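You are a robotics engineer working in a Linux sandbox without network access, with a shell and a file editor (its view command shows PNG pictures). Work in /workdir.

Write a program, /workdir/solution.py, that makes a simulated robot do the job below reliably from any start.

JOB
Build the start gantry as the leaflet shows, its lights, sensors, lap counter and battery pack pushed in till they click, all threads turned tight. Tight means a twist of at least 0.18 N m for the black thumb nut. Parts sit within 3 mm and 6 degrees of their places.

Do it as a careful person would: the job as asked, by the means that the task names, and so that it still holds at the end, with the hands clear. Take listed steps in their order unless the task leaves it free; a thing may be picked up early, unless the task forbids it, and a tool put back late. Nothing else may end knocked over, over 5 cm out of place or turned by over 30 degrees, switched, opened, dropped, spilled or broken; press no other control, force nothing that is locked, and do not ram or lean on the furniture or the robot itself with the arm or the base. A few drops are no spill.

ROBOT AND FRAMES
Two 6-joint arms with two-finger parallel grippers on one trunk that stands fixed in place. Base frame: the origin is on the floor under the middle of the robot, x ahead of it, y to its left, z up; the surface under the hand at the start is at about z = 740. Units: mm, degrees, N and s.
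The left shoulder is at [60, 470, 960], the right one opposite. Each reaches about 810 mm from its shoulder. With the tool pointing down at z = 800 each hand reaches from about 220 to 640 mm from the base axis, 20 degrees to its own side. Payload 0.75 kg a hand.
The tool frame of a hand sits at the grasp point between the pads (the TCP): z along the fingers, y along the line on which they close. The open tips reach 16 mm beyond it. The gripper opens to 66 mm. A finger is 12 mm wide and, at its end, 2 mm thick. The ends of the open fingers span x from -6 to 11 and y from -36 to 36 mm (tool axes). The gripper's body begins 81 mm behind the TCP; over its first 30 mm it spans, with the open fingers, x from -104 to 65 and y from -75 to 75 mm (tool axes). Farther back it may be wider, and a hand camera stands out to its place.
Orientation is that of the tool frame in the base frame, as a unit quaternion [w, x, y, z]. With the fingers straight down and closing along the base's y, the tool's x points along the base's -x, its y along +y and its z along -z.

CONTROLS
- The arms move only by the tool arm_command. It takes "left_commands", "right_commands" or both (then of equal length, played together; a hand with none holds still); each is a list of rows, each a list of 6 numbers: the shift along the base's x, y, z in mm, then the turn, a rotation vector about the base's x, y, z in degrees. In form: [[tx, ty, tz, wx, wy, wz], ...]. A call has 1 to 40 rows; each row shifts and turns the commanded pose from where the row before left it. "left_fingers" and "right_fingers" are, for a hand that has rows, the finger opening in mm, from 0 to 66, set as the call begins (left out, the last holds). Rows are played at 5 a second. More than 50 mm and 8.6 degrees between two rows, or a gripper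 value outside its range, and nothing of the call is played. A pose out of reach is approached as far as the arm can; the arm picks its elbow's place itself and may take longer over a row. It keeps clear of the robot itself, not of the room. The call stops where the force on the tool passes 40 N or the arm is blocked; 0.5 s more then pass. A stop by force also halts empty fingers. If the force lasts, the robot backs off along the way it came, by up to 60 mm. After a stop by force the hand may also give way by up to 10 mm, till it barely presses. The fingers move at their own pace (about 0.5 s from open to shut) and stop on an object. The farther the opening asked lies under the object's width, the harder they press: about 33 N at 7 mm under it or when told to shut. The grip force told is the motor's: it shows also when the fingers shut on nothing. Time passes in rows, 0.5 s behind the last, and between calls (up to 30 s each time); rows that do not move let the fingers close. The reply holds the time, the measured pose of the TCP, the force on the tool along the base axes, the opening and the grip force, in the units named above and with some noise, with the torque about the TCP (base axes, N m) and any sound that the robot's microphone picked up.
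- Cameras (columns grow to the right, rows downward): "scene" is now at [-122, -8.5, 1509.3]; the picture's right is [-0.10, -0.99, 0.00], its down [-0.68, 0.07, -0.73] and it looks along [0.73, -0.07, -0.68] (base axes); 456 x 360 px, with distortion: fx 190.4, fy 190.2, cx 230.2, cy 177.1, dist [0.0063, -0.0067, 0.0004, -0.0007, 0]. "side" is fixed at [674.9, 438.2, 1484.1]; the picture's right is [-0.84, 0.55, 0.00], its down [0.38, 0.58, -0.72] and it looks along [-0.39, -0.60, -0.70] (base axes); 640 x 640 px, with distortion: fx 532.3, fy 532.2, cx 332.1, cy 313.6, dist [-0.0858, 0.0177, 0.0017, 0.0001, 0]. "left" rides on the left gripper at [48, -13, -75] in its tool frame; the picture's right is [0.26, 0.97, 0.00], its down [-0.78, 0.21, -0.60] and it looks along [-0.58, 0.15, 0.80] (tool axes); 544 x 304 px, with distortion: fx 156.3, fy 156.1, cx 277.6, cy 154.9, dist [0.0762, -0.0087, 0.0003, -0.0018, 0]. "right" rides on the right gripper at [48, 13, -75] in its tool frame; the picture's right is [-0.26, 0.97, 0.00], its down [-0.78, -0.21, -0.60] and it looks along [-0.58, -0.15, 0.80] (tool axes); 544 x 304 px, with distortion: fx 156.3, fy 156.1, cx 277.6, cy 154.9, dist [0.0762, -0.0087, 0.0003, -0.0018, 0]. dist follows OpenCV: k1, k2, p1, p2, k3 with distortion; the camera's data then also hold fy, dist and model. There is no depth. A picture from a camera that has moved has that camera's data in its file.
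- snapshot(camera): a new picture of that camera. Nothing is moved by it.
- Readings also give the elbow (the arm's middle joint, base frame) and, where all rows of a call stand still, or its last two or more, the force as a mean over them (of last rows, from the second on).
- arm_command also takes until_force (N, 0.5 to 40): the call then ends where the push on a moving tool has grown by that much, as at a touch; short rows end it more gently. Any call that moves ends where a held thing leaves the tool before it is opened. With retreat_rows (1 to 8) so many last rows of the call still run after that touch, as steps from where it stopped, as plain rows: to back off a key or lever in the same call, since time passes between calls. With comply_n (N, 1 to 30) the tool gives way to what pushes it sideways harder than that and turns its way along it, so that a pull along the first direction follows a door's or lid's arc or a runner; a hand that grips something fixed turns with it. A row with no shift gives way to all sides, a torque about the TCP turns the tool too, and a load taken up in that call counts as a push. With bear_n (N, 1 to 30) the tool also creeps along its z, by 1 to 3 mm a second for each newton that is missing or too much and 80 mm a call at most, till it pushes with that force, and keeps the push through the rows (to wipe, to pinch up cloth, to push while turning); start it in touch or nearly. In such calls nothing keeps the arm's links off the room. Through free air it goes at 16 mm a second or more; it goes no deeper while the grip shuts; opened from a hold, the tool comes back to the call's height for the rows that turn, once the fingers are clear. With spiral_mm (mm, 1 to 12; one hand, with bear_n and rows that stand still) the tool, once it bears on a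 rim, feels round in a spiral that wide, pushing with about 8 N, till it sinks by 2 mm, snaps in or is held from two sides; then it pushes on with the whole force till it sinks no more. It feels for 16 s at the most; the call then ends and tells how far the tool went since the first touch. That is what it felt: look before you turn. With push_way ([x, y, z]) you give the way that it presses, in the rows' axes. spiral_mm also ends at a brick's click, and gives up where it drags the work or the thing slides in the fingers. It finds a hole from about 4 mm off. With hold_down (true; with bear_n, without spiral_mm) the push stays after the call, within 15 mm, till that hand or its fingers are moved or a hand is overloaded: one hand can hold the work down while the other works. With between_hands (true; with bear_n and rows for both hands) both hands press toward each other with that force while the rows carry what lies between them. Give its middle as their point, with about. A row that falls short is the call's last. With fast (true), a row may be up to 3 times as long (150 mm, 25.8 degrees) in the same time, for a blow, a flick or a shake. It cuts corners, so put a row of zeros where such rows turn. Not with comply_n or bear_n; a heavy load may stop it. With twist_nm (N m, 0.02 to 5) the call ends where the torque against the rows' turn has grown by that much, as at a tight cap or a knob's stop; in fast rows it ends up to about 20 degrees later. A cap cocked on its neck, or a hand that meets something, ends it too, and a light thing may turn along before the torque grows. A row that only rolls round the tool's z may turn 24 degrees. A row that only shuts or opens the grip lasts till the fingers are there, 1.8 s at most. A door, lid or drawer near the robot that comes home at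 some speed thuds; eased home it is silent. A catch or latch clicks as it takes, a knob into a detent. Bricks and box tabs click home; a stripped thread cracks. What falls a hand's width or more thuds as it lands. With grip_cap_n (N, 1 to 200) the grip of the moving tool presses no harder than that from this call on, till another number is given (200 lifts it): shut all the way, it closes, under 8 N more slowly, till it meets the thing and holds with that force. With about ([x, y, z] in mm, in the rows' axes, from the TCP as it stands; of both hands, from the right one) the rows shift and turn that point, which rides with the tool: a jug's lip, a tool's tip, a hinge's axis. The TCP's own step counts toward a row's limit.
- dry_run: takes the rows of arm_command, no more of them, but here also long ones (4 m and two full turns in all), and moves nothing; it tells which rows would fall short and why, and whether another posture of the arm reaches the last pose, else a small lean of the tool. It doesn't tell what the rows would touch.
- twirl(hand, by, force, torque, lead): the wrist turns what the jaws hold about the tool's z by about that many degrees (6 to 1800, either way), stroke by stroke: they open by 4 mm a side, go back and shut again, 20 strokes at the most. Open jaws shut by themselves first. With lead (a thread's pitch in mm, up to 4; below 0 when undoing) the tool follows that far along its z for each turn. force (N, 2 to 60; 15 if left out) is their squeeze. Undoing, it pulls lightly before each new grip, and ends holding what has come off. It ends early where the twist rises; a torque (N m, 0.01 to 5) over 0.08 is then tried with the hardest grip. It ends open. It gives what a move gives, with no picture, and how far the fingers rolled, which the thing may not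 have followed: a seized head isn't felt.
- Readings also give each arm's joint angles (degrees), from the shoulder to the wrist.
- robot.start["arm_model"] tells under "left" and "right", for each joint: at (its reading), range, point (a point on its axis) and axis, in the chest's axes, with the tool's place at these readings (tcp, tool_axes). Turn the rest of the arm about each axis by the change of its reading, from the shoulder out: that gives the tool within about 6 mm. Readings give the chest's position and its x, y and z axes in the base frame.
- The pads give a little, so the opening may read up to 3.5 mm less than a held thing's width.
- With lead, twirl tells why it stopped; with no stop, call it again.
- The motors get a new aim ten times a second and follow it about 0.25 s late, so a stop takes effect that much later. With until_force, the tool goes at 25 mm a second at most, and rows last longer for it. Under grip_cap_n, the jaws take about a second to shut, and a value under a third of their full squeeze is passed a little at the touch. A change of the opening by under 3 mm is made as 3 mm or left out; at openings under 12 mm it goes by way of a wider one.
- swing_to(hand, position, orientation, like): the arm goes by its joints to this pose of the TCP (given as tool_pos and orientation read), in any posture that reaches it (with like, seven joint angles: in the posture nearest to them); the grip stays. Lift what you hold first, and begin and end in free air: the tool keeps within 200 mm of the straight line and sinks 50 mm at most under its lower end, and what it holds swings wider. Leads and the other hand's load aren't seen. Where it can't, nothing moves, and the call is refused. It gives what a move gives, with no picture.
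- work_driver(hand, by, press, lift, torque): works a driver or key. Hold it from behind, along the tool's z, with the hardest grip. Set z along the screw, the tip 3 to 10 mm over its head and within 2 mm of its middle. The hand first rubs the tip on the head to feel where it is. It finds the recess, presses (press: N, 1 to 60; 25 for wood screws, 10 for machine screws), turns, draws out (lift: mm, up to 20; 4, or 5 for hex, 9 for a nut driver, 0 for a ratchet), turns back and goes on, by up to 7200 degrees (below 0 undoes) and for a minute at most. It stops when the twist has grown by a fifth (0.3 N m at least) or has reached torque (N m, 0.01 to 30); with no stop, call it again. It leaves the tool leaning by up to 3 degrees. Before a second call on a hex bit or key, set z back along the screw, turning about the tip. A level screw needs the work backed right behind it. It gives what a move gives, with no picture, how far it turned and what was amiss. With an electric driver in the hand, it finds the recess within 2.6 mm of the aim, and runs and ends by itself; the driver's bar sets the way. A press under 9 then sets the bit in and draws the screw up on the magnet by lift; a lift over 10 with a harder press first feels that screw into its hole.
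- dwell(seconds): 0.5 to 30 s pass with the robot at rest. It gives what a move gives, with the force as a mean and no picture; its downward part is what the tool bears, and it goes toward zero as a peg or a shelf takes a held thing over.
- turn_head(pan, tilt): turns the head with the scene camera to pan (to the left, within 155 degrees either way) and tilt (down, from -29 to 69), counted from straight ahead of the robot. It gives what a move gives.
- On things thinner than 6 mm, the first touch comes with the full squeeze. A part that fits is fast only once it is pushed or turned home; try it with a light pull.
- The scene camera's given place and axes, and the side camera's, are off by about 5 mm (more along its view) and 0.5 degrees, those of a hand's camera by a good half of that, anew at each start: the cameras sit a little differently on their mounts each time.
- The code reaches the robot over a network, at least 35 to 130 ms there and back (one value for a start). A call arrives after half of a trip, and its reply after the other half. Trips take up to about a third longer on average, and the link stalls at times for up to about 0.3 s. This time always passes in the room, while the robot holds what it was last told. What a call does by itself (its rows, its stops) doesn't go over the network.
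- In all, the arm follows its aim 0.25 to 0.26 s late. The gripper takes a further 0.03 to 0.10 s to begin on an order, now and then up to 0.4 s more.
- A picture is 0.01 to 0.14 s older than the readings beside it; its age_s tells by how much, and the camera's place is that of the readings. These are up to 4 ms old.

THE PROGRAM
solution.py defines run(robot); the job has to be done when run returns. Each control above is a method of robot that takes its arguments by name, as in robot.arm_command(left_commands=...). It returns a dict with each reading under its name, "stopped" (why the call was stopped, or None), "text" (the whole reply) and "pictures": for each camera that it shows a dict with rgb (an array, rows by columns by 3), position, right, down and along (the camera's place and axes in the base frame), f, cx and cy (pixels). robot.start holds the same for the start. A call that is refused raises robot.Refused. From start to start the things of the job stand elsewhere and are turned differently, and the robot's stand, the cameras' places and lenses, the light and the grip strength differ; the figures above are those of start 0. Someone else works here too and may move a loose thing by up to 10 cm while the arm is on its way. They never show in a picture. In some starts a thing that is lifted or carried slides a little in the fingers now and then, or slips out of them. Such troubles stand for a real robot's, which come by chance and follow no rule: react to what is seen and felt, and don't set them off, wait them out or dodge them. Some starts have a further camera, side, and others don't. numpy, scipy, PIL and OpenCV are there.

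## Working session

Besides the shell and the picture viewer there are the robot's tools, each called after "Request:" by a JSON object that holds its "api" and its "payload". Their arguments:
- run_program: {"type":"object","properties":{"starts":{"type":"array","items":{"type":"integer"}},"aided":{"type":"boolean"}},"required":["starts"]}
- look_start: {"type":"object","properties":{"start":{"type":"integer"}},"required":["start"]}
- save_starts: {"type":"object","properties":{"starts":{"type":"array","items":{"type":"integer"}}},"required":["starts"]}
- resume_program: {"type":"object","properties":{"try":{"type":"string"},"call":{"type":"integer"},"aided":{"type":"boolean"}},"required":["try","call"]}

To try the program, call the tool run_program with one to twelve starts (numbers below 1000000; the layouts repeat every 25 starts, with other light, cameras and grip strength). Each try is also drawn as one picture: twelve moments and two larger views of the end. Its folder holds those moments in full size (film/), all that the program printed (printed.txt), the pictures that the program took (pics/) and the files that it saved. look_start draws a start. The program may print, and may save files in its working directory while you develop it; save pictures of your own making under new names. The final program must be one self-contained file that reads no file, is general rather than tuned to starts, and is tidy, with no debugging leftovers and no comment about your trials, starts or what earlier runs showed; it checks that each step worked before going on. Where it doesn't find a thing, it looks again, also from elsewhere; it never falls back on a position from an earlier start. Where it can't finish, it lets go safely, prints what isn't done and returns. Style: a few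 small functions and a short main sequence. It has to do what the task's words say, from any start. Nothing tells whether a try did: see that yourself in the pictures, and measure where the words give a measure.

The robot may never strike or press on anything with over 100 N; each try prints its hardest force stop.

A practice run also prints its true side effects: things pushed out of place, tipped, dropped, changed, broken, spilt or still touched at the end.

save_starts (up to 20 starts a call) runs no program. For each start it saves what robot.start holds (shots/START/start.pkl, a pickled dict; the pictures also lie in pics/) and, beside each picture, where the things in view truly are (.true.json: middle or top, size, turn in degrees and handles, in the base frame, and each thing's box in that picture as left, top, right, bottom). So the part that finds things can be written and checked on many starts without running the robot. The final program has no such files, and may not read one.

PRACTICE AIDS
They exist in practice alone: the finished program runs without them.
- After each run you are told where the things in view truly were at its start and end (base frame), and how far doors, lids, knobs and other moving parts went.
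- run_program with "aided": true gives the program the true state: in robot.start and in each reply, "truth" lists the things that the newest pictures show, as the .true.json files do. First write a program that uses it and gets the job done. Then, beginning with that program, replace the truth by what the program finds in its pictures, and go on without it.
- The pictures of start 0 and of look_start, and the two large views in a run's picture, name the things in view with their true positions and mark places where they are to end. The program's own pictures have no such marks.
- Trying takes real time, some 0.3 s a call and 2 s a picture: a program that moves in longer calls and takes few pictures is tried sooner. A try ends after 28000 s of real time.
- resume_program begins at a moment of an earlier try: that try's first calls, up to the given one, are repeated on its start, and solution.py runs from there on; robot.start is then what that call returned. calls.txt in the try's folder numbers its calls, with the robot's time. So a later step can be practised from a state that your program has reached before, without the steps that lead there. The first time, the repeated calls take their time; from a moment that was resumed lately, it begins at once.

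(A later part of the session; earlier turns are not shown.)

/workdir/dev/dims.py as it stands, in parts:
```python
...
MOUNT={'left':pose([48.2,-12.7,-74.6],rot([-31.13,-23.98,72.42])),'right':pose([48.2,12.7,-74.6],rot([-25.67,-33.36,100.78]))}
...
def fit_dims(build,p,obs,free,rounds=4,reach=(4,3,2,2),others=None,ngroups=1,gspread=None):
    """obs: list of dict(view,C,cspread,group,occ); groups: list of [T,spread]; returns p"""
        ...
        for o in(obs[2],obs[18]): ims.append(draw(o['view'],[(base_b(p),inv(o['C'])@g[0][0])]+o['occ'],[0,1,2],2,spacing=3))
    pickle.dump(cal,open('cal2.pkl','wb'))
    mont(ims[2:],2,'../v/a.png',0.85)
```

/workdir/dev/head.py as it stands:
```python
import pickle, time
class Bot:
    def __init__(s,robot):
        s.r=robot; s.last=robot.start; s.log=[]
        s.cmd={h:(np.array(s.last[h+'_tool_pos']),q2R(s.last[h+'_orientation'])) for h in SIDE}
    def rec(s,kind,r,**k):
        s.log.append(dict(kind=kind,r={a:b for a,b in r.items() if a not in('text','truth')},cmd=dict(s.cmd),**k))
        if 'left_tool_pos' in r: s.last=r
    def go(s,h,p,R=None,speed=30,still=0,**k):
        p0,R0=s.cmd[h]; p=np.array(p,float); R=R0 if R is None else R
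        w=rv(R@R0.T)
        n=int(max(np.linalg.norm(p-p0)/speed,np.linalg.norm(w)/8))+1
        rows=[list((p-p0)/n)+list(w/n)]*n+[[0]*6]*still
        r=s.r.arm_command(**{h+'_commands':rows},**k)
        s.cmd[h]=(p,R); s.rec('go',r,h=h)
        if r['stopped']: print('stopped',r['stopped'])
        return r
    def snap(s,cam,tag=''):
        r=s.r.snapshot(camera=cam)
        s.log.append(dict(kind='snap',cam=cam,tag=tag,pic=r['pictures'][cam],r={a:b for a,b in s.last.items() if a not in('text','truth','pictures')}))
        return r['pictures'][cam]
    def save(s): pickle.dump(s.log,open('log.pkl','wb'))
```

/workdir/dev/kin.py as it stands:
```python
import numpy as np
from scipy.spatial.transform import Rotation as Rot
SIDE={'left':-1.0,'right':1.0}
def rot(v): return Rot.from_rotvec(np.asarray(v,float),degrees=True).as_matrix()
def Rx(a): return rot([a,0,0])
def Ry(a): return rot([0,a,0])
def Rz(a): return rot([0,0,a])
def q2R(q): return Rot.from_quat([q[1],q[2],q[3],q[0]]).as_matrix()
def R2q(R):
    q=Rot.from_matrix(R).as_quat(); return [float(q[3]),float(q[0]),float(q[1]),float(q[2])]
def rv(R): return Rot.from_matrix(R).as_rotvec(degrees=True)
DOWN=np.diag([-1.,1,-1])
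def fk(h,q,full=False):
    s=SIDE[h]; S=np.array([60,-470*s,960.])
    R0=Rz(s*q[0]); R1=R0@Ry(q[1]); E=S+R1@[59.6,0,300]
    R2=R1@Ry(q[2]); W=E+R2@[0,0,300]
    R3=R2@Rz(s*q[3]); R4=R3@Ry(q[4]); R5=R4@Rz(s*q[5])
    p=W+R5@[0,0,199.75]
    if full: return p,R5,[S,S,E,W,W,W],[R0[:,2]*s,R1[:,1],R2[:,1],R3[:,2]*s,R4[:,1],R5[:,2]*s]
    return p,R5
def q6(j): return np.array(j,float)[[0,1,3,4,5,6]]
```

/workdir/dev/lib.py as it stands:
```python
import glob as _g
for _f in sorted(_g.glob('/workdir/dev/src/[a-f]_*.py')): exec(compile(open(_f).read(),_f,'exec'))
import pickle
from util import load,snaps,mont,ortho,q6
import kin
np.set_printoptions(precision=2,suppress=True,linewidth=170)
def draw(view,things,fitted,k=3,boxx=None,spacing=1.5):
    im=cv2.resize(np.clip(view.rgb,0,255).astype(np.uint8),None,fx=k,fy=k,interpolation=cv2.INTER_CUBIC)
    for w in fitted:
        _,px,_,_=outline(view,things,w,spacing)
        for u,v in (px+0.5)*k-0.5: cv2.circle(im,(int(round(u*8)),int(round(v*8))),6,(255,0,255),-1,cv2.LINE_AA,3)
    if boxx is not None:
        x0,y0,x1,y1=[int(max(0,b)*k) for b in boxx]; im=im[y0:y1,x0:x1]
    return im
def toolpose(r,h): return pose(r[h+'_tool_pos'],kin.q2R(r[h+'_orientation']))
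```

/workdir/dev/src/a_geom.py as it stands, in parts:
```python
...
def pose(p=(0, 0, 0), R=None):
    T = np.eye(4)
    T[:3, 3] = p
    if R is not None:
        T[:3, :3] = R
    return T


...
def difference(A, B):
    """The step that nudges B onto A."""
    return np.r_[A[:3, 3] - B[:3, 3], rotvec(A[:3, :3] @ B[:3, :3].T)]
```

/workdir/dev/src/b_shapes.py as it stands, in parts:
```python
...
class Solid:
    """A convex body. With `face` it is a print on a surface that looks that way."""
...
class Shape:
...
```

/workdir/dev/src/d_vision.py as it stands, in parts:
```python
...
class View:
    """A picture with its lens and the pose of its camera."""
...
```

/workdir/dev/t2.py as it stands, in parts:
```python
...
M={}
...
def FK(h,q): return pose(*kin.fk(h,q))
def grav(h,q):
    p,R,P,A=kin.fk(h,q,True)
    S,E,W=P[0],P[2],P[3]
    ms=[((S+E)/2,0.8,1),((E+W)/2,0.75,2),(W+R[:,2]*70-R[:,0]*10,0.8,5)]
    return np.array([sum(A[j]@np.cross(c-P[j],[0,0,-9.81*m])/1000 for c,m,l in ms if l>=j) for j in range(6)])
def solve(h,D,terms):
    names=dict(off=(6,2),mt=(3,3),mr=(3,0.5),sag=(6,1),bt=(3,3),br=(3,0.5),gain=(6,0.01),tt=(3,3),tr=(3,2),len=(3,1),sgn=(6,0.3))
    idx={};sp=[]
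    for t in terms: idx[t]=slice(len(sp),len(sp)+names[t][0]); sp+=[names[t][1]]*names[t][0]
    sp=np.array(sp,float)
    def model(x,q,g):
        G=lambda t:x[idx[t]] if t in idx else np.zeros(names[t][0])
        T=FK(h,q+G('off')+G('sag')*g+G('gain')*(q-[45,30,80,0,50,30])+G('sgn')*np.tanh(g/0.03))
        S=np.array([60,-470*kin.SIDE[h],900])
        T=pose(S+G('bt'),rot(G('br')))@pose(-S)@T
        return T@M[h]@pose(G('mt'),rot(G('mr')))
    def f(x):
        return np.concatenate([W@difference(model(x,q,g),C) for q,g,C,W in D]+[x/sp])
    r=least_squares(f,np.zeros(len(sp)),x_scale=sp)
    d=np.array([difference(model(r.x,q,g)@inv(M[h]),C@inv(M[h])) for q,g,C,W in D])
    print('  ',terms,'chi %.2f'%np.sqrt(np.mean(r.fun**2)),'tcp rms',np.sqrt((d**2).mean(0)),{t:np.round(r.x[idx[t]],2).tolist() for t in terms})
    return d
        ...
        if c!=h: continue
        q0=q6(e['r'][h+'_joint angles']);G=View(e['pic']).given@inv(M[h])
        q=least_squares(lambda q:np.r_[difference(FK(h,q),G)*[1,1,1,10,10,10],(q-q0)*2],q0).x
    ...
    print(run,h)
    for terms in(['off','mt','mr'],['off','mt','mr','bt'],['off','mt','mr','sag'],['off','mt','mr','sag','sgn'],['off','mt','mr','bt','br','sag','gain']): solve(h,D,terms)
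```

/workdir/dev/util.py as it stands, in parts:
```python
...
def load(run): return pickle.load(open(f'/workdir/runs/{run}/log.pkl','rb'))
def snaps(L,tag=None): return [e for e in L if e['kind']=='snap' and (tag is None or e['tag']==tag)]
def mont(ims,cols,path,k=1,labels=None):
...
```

View /workdir/v/a.png

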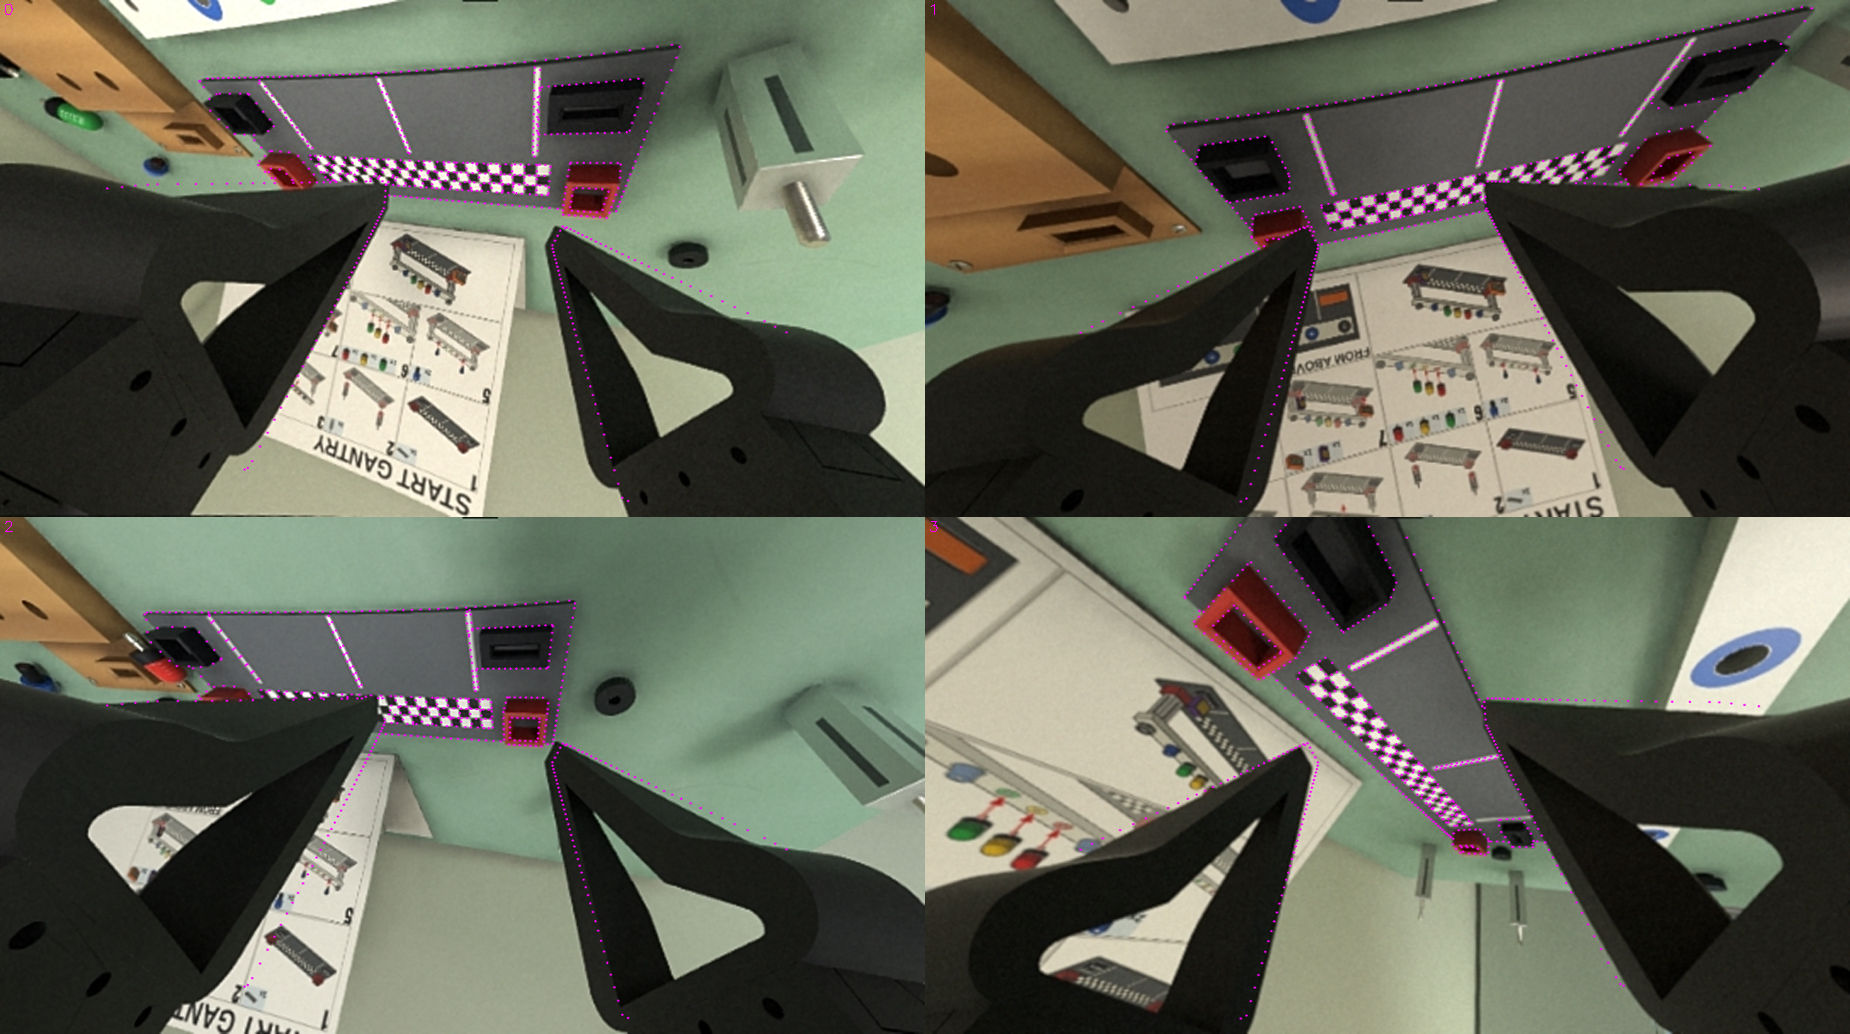

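```bash
cd /workdir/dev; cat > dims2.py <<'E'
from dims import *
def finger2(p):
    def tip(s,w):
        return Solid([(x,s*(y+w/2),z) for x,y,z in[(p['x0'],0,p['z0']),(p['x0'],1.2,p['z0']),(p['x1'],0,16),(p['x1'],1.2,16),(p['x2'],0,-36),(p['x2'],p['t2'],-36),(p['x3'],0,-55),(p['x3'],20,-55)]],'hand')
    def rest(s,w): return Solid([(x,s*(y+w/2),z) for x,z in[(p['x2'],-36),(25,-45),(30,-50),(32.5,-56),(30,-62),(-8,-62),(-8,-55)] for y in(0,24)],'hand',traced=False)
    return Shape(*[f(s,p['w']) for s in(-1,1) for f in(tip,rest)])
runs=('005_start1','005_start2','005_start14')
p0=dict(x0=0,z0=15,x1=9.3,x2=22.3,t2=16,x3=-11,w=66)
obs=[];g=[];ims=[]
for run in runs:
  for h in('left','right'):
    for e in [e for e in snaps(load(run),'cal') if e['cam']==h][::3]:
        obs.append(dict(view=View(e['pic']),C=np.eye(4),cs=[1e-3]*6,group=len(g),occ=[]))
    g.append([inv(MOUNT[h]),[1.5,1.5,1.5,.3,.3,.3]])
p=fit_dims(finger2,p0,obs,['x0','z0','x1','x2','t2','x3','w'],others=g,rounds=6,reach=(8,6,4,3,2,2))
for i,G in enumerate(g):
    print(difference(inv(G[0]),inv(G[2])))
    o=[o for o in obs if o['group']==i][0]
    ims.append(draw(o['view'],[(finger2(p),G[0])],[0],2,(150,90,420,304),spacing=3))
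mont(ims,3,'../v/a.png')
E
python3 dims2.py
```

```text
agree 0.96 rms 0.17 x0=1.20(0.57) z0=16.34(0.19) x1=10.97(0.57) x2=24.51(0.58) t2=12.13(0.35) x3=-10.89(0.59) w=63.87(0.11)
[-0.92  2.83  5.36  1.55  0.17  0.45]
[-2.04 -2.16  1.51 -2.01 -0.47 -0.68]
[ 2.86  4.01 -3.21  1.71  0.33  0.61]
[ 0.29 -4.24  2.05 -2.07  0.12 -0.6 ]
[ 0.55  5.38  1.86  1.26 -0.03  0.32]
[-0.34 -3.05  5.14 -2.12  0.08 -0.71]
```

View /workdir/v/a.png

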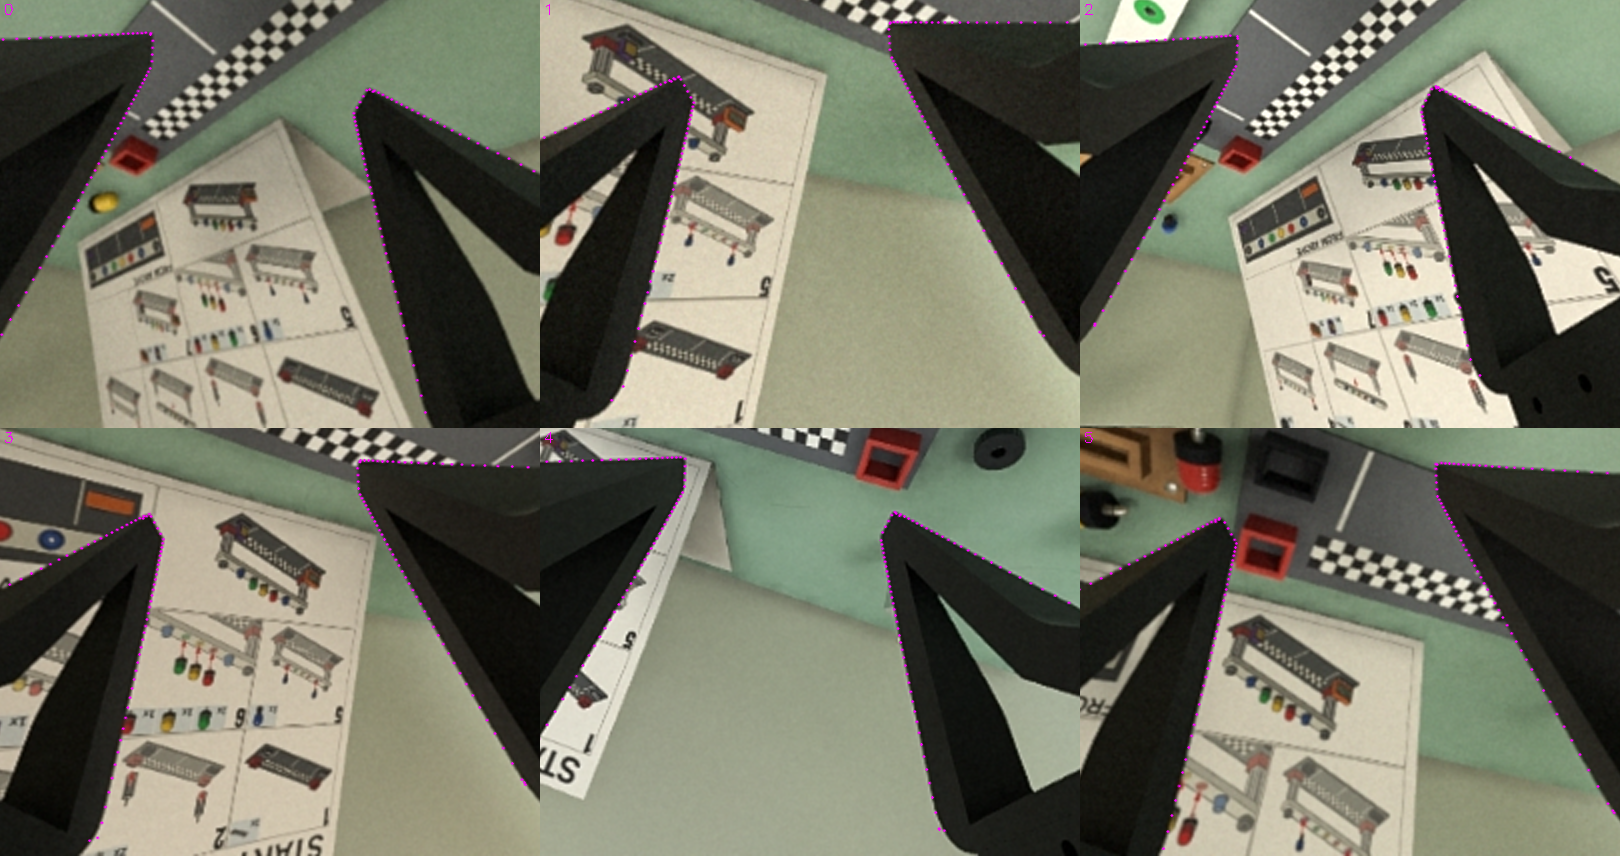

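```bash
cd /workdir/dev; python3 - <<'E'
import re
s=open('dims2.py').read()
s=s.replace("(p['x2'],0,-36),(p['x2'],p['t2'],-36),(p['x3'],0,-55)","(p['x2'],p['y2'],-36),(p['x2'],p['t2'],-36),(p['x3'],p['y3'],-55)").replace("for y in(0,24)","for y in(p['y3']+1,24)").replace("w=66)","w=66,y2=2,y3=2.7)").replace("'x3','w']","'x3','w','y3']").replace("[1.5,1.5,1.5,.3,.3,.3]","[2,2,4,.2,.2,.2]")
s=s.replace("(p['x2'],p['y2'],-36)","(p['x2'],p['y3']*52/71,-36)").replace("print(difference(inv(G[0]),inv(G[2])))","print(difference(G[2]@inv(G[0]),np.eye(4)))")
open('dims2.py','w').write(s)
s=open('t2.py').read()
s=s.replace("cal.pkl","cal2.pkl").replace("for terms in(['off','mt','mr'],['off','mt','mr','bt'],['off','mt','mr','sag'],['off','mt','mr','sag','sgn'],['off','mt','mr','bt','br','sag','gain'])","for terms in(['off','mt','mr','bt'],['off','mt','mr','bt','sag'])")
s=s.replace("def FK(","from dims import MOUNT as M\ndef FK(").replace("G=View(e['pic']).given@inv(M[h])","G=pose(e['r'][h+'_tool_pos'],(View(e['pic']).given@inv(M[h]))[:3,:3])").replace("mt=(3,3)","mt=(3,4)")
open('t2.py','w').write(s)
E
python3 dims2.py; python3 t2.py
```

```text
agree 0.92 rms 0.17 x0=-0.17(0.80) z0=16.17(0.19) x1=10.06(0.80) x2=21.11(0.81) t2=21.23(0.46) x3=-23.87(0.86) w=66.96(0.15) y3=6.04(0.16)
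[-1.29 -1.09  1.69  0.15  0.34 -0.05]
[ 2.65  2.58 -1.06 -0.1   0.16  0.13]
[ 1.24  1.11 -8.46  0.03 -0.14 -0.14]
[-0.84  0.29 -1.88  0.19  0.4   0.32]
[ 2.57  0.57 -2.23 -0.14  0.12 -0.17]
[ 0.89 -1.51  1.14  0.13  0.29  0.22]
left [ 48.12 -12.35 -74.52] [-31.13 -23.98  72.42] [0.71 0.9  0.24 0.05 0.06 0.06]
right [ 47.72  12.93 -74.81] [-25.67 -33.36 100.78] [1.07 0.73 0.37 0.06 0.06 0.06]
005_start1 left
   ['off', 'mt', 'mr', 'bt'] chi 1.25 tcp rms [0.68 0.38 0.4  0.15 0.23 0.09] {'off': [0.73, -0.48, 0.11, -1.78, -0.37, 1.68], 'mt': [-1.31, 0.9, 2.28], 'mr': [0.08, 0.29, 0.11], 'bt': [0.24, -0.18, -6.31]}
   ['off', 'mt', 'mr', 'bt', 'sag'] chi 1.07 tcp rms [0.73 0.37 0.4  0.13 0.26 0.09] {'off': [0.77, 0.03, 0.55, -1.79, -0.55, 1.74], 'mt': [-1.25, 0.55, 3.05], 'mr': [0.13, 0.33, 0.13], 'bt': [-1.16, 1.61, -3.87], 'sag': [0.0, -0.01, -0.27, -0.59, 0.6, -1.0]}
005_start1 right
   ['off', 'mt', 'mr', 'bt'] chi 1.17 tcp rms [0.46 0.2  0.18 0.04 0.21 0.05] {'off': [0.95, 0.28, -0.41, -3.37, 0.6, 0.53], 'mt': [4.2, 3.27, 0.04], 'mr': [-0.36, -0.23, -0.2], 'bt': [0.21, 0.92, -2.28]}
   ['off', 'mt', 'mr', 'bt', 'sag'] chi 1.08 tcp rms [0.48 0.17 0.19 0.05 0.23 0.04] {'off': [0.97, 0.16, -0.14, -3.35, 0.6, 0.56], 'mt': [4.38, 3.05, 0.36], 'mr': [-0.32, -0.27, -0.23], 'bt': [-0.02, 0.35, -2.26], 'sag': [-0.0, 0.02, -0.11, -0.27, 0.03, -1.64]}
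005_start2 left
   ['off', 'mt', 'mr', 'bt'] chi 0.93 tcp rms [0.61 0.3  0.5  0.1  0.24 0.05] {'off': [0.11, -0.45, -0.16, -0.0, -0.98, -3.52], 'mt': [0.6, 2.39, -6.15], 'mr': [-0.04, -0.16, 0.15], 'bt': [-4.51, 2.74, -6.36]}
   ['off', 'mt', 'mr', 'bt', 'sag'] chi 0.84 tcp rms [0.64 0.3  0.49 0.09 0.25 0.04] {'off': [0.13, 0.15, -0.58, 0.04, -1.24, -3.49], 'mt': [0.52, 2.05, -5.53], 'mr': [-0.0, -0.11, 0.18], 'bt': [-5.27, 3.95, -3.91], 'sag': [-0.0, -0.04, 0.07, -0.62, 0.23, -0.4]}
005_start2 right
   ['off', 'mt', 'mr', 'bt'] chi 0.89 tcp rms [0.28 0.11 0.17 0.04 0.11 0.05] {'off': [0.18, -0.06, 0.11, -0.79, -0.71, 0.01], 'mt': [-0.21, 0.87, -0.57], 'mr': [-0.08, 0.28, 0.21], 'bt': [-2.05, 0.15, -1.37]}
   ['off', 'mt', 'mr', 'bt', 'sag'] chi 0.81 tcp rms [0.3  0.09 0.17 0.03 0.12 0.04] {'off': [0.2, -0.37, 0.5, -0.78, -0.72, 0.02], 'mt': [-0.0, 0.68, -0.29], 'mr': [-0.05, 0.24, 0.18], 'bt': [-1.83, 0.02, -1.68], 'sag': [-0.0, 0.03, -0.1, -0.04, 0.02, -1.4]}
005_start14 left
   ['off', 'mt', 'mr', 'bt'] chi 1.09 tcp rms [0.48 0.21 0.74 0.12 0.18 0.04] {'off': [-0.18, -0.43, 0.05, 0.62, -1.04, -1.44], 'mt': [2.79, 2.37, -0.27], 'mr': [-0.12, -0.02, 0.05], 'bt': [-4.61, 1.48, -4.39]}
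   ['off', 'mt', 'mr', 'bt', 'sag'] chi 0.96 tcp rms [0.45 0.21 0.67 0.11 0.18 0.03] {'off': [-0.1, 0.3, -0.59, 0.71, -1.3, -1.35], 'mt': [2.6, 2.44, -0.52], 'mr': [-0.05, 0.07, 0.11], 'bt': [-4.58, 3.05, -2.55], 'sag': [0.0, -0.05, 0.14, -1.34, -0.25, -0.7]}
005_start14 right
   ['off', 'mt', 'mr', 'bt'] chi 1.01 tcp rms [0.3  0.19 0.41 0.09 0.15 0.03] {'off': [0.78, -0.14, -0.13, -2.37, 1.87, -3.98], 'mt': [0.75, -0.97, 2.99], 'mr': [-0.05, 0.43, -0.01], 'bt': [5.27, 1.88, -2.39]}
   ['off', 'mt', 'mr', 'bt', 'sag'] chi 0.92 tcp rms [0.31 0.19 0.38 0.09 0.15 0.05] {'off': [0.8, 0.6, -0.56, -2.37, 1.88, -3.95], 'mt': [0.78, -0.74, 2.76], 'mr': [-0.02, 0.42, -0.01], 'bt': [4.09, 0.8, -1.53], 'sag': [0.0, -0.05, 0.02, -0.49, -0.16, -0.26]}
```

```bash
cd /workdir/dev; cat > t3.py <<'E'
from lib import *
def FK(h,q): return pose(*kin.fk(h,q))
def IK(h,T,q0): return least_squares(lambda q:difference(FK(h,q),T)*[1,1,1,5,5,5],q0).x
from t2 import grav
if __name__=='__main__':
  import sys
  R=[]
  for run in('005_start1','005_start2','005_start14'):
    prev={}
    for e in load(run):
        if e['kind']!='go': continue
        h=e['h'];q=q6(e['r'][h+'_joint angles']);qc=IK(h,pose(*e['cmd'][h]),q)
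        if h in prev: R.append((run,h,q,qc-q,q-prev[h],grav(h,q),e['r'][h+'_force']))
        prev[h]=q
  W,H=520,300;im=np.full((2*H,3*W,3),255,np.uint8)
  for j in range(6):
    ox,oy=j%3*W,j//3*H
    cv2.line(im,(ox,oy+H//2),(ox+W,oy+H//2),(0,0,0));cv2.line(im,(ox+W//2,oy),(ox+W//2,oy+H),(0,0,0))
    for k in(-1,-.5,.5,1): cv2.line(im,(ox,int(oy+H//2-k*100)),(ox+W,int(oy+H//2-k*100)),(200,200,200))
    for run,h,q,e,dq,g,f in R:
        col={'005_start1':(255,0,0),'005_start2':(0,150,0),'005_start14':(0,0,255)}[run]
        cv2.circle(im,(int(ox+W/2+np.arcsinh(dq[j])*45),int(oy+H/2-np.clip(e[j],-1.45,1.45)*100)),3,col,-1 if h=='left' else 1)
  cv2.imwrite('../v/a.png',im)
E
python3 t3.py | tail -1
```

```text
right [ 47.72  12.93 -74.81] [-25.67 -33.36 100.78] [1.07 0.73 0.37 0.06 0.06 0.06]
```

View /workdir/v/a.png

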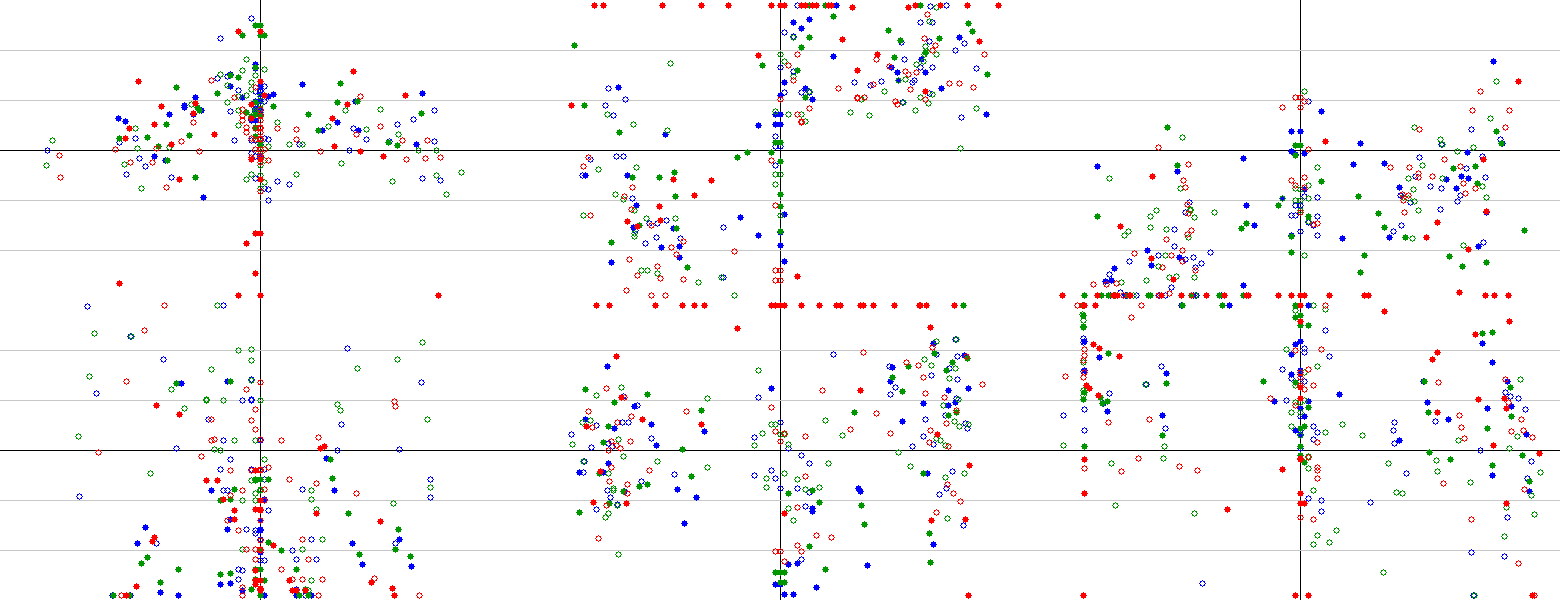

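```bash
cd /workdir; cat > dev/e3.py <<'E'
def run(robot):
    b=Bot(robot); h='right'
    np.set_printoptions(precision=2,suppress=True,linewidth=170)
    b.go('left',[300,300,1020],DOWN)
    def show(tag,r):
        p,R=b.cmd[h]; print(tag.ljust(10),'cmd',p,'err',np.array(r[h+'_tool_pos'])-p,rv(q2R(r[h+'_orientation'])@R.T),'F',np.array(r[h+'_force']),'q',q6(r[h+'_joint angles']),'t',r['t'])
    P=np.array([430.,-150,900])
    show('go',b.go(h,P,Rz(30)@DOWN))
    for i in range(3): show('zero',b.go(h,P))
    show('dwell',robot.dwell(seconds=3))
    for ax in range(3):
        e=np.eye(3)[ax]
        for s in [1]*6+[-1]*10+[1]*4:
            P=P+e*s*1.5; show('ax%d'%ax,b.go(h,P))
    R=b.cmd[h][1]
    for s in [1]*4+[-1]*8:
        R=Rx(0.7*s)@R; show('rx',b.go(h,P,R))
    for d in([0,0,30],[0,0,-30],[30,0,0],[-30,0,0],[0,30,0],[0,-30,0],[0,0,30],[0,0,-30]):
        P=P+d; show('big',b.go(h,P)); show('zero',b.go(h,P))
    t=time.time()
    r=robot.swing_to(hand=h,position=[400,-300,950],orientation=R2q(Rz(-60)@DOWN)); print(r['text'],time.time()-t)
    r=robot.swing_to(hand=h,position=[410,-300,950],orientation=R2q(Rz(-60)@DOWN)); print(r['text'],time.time()-t)
    r=robot.swing_to(hand=h,position=[410,-300,950],orientation=R2q(Rz(-60)@DOWN),like=[25,10,0,90,170,-80,-90]); print(r['text'],time.time()-t)
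    b.save()
E
cat dev/kin.py dev/head.py dev/e3.py > solution.py
```

```text
(no output)
```

Request:
{"api": "run_program", "payload": {"starts": [1], "aided": true}}

```text
start 1: the program ran to its end; ended at 87 s after 97 calls; force stops 0; side effects: none; picture: runs/006_start1/film.png
truly, at the start (base frame, mm): gantry beam middle [262.0, -22.0, 748.0], turned -85.0 degrees; gantry post middle [401.0, 189.0, 793.0], turned -120.0 degrees; gantry post middle [451.0, 248.0, 793.0], turned -108.0 degrees; black thumb nut middle [395.0, 322.0, 747.0], turned 41.0 degrees; black thumb nut middle [268.0, 300.0, 747.0], turned 126.0 degrees; lane sensor middle [378.0, -431.0, 750.0], turned -69.0 degrees; lane sensor middle [254.0, -434.0, 750.0], turned 68.0 degrees; red start light middle [429.0, -453.0, 752.0], turned 144.0 degrees; yellow start light middle [487.0, -337.0, 752.0], turned 139.0 degrees; green start light middle [267.0, -325.0, 752.0], turned 122.0 degrees; lap counter middle [428.0, -314.0, 769.0], turned -90.0 degrees; battery pack middle [269.0, -246.0, 749.0], turned -24.0 degrees; start line base middle [435.0, -65.0, 753.0], turned -90.0 degrees; leaflet middle [626.0, -285.0, 873.0], turned -90.0 degrees
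truly, at the end (base frame, mm): gantry beam middle [262.0, -22.0, 748.0], turned -85.0 degrees; gantry post middle [401.0, 189.0, 793.0], turned -120.0 degrees; gantry post middle [451.0, 248.0, 793.0], turned -108.0 degrees; black thumb nut middle [395.0, 322.0, 747.0], turned 41.0 degrees; black thumb nut middle [268.0, 300.0, 747.0], turned 126.0 degrees; lane sensor middle [378.0, -431.0, 750.0], turned -69.0 degrees; lane sensor middle [254.0, -434.0, 750.0], turned 68.0 degrees; red start light middle [429.0, -453.0, 752.0], turned 144.0 degrees; yellow start light middle [487.0, -337.0, 752.0], turned 139.0 degrees; green start light middle [267.0, -325.0, 752.0], turned 122.0 degrees; lap counter middle [428.0, -314.0, 769.0], turned -90.0 degrees; battery pack middle [269.0, -246.0, 749.0], turned -24.0 degrees; leaflet middle [626.0, -285.0, 873.0], turned -90.0 degrees; start line base middle [435.0, -65.0, 753.0], turned -90.0 degrees
9.4 12.2] t 81.8
big        cmd [ 430. -150.  900.] err [-2.  -0.1  2.6] [ 0.22 -0.1   0.16] F [2.7 1.3 3.2] q [41.8 31.  75.3 -2.1 75.4 12.2] t 82.8
zero       cmd [ 430. -150.  900.] err [-2.1 -0.3  2.2] [ 0.22 -0.1   0.16] F [3.3 1.1 1.9] q [41.8 31.  75.4 -2.1 75.3 12.2] t 83.7
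t: 85.4
left_tool_pos: [301.5, 300.2, 1026.6]
left_orientation: [-0.001, -0.002, 1.0, -0.006]
left_force: [-0.1, 0.2, -0.5]
left_moment: [-0.02, -0.02, 0.02]
left_grip_width: 66.0
left_grip_force: 0.0
left_joint angles: [34.7, -11.9, 0.0, 109.4, 0.6, 82.1, 34.7]
left_elbow: [56.9, 472.0, 1265.9]
right_tool_pos: [399.5, -299.9, 939.8]
right_orientation: [-0.006, 0.496, 0.868, -0.011]
right_force: [7.5, 3.9, -0.2]
right_moment: [-0.1, 0.03, 0.07]
right_grip_width: 66.0
right_grip_force: 0.0
right_joint angles: [26.7, 8.8, 0.0, 102.2, 0.0, 70.5, 86.0]
right_elbow: [154.0, -423.0, 1247.0]
chest position: [0.1, -0.2, 960.0]
chest axes: [[1.0, 0.0, 0.0], [0.0, 1.0, 0.0], [0.0, 0.0, 1.0]]
head pan, tilt: [-8.6, 47.8] 1.4690697193145752
t: 86.2
left_tool_pos: [301.5, 300.2, 1026.6]
left_orientation: [-0.001, -0.002, 1.0, -0.006]
left_force: [0.8, -0.1, -0.4]
left_moment: [0.04, -0.01, -0.04]
left_grip_width: 66.0
left_grip_force: 0.1
left_joint angles: [34.7, -11.9, 0.0, 109.4, 0.6, 82.1, 34.7]
left_elbow: [56.9, 472.0, 1265.9]
right_tool_pos: [405.6, -300.8, 944.0]
right_orientation: [-0.004, 0.498, 0.867, -0.008]
right_force: [-7.0, -2.6, -2.3]
right_moment: [0.0, -0.23, 0.0]
right_grip_width: 66.0
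right_grip_force: 0.1
right_joint angles: [26.1, 9.1, 0.0, 100.9, 0.0, 70.9, 85.9]
right_elbow: [156.1, -423.0, 1247.3]
chest position: [0.1, -0.2, 960.0]
chest axes: [[1.0, 0.0, 0.0], [0.0, 1.0, 0.0], [0.0, 0.0, 1.0]]
head pan, tilt: [-8.6, 47.8] 2.2525179386138916
t: 87.1
left_tool_pos: [301.5, 300.2, 1026.6]
left_orientation: [-0.001, -0.002, 1.0, -0.006]
left_force: [0.4, -0.4, -0.1]
left_moment: [0.01, 0.0, 0.01]
left_grip_width: 66.0
left_grip_force: 0.0
left_joint angles: [34.7, -11.9, 0.0, 109.4, 0.6, 82.1, 34.7]
left_elbow: [56.9, 472.0, 1265.9]
right_tool_pos: [405.9, -300.7, 944.2]
right_orientation: [-0.004, 0.499, 0.866, -0.008]
right_force: [-6.1, -3.5, -1.4]
right_moment: [0.05, -0.21, 0.01]
right_grip_width: 66.0
right_grip_force: 0.0
right_joint angles: [26.1, 9.2, 0.0, 100.8, 0.0, 71.0, 85.9]
right_elbow: [156.1, -423.0, 1247.3]
chest position: [0.1, -0.2, 960.0]
chest axes: [[1.0, 0.0, 0.0], [0.0, 1.0, 0.0], [0.0, 0.0, 1.0]]
head pan, tilt: [-8.6, 47.8] 3.043609142303467
```

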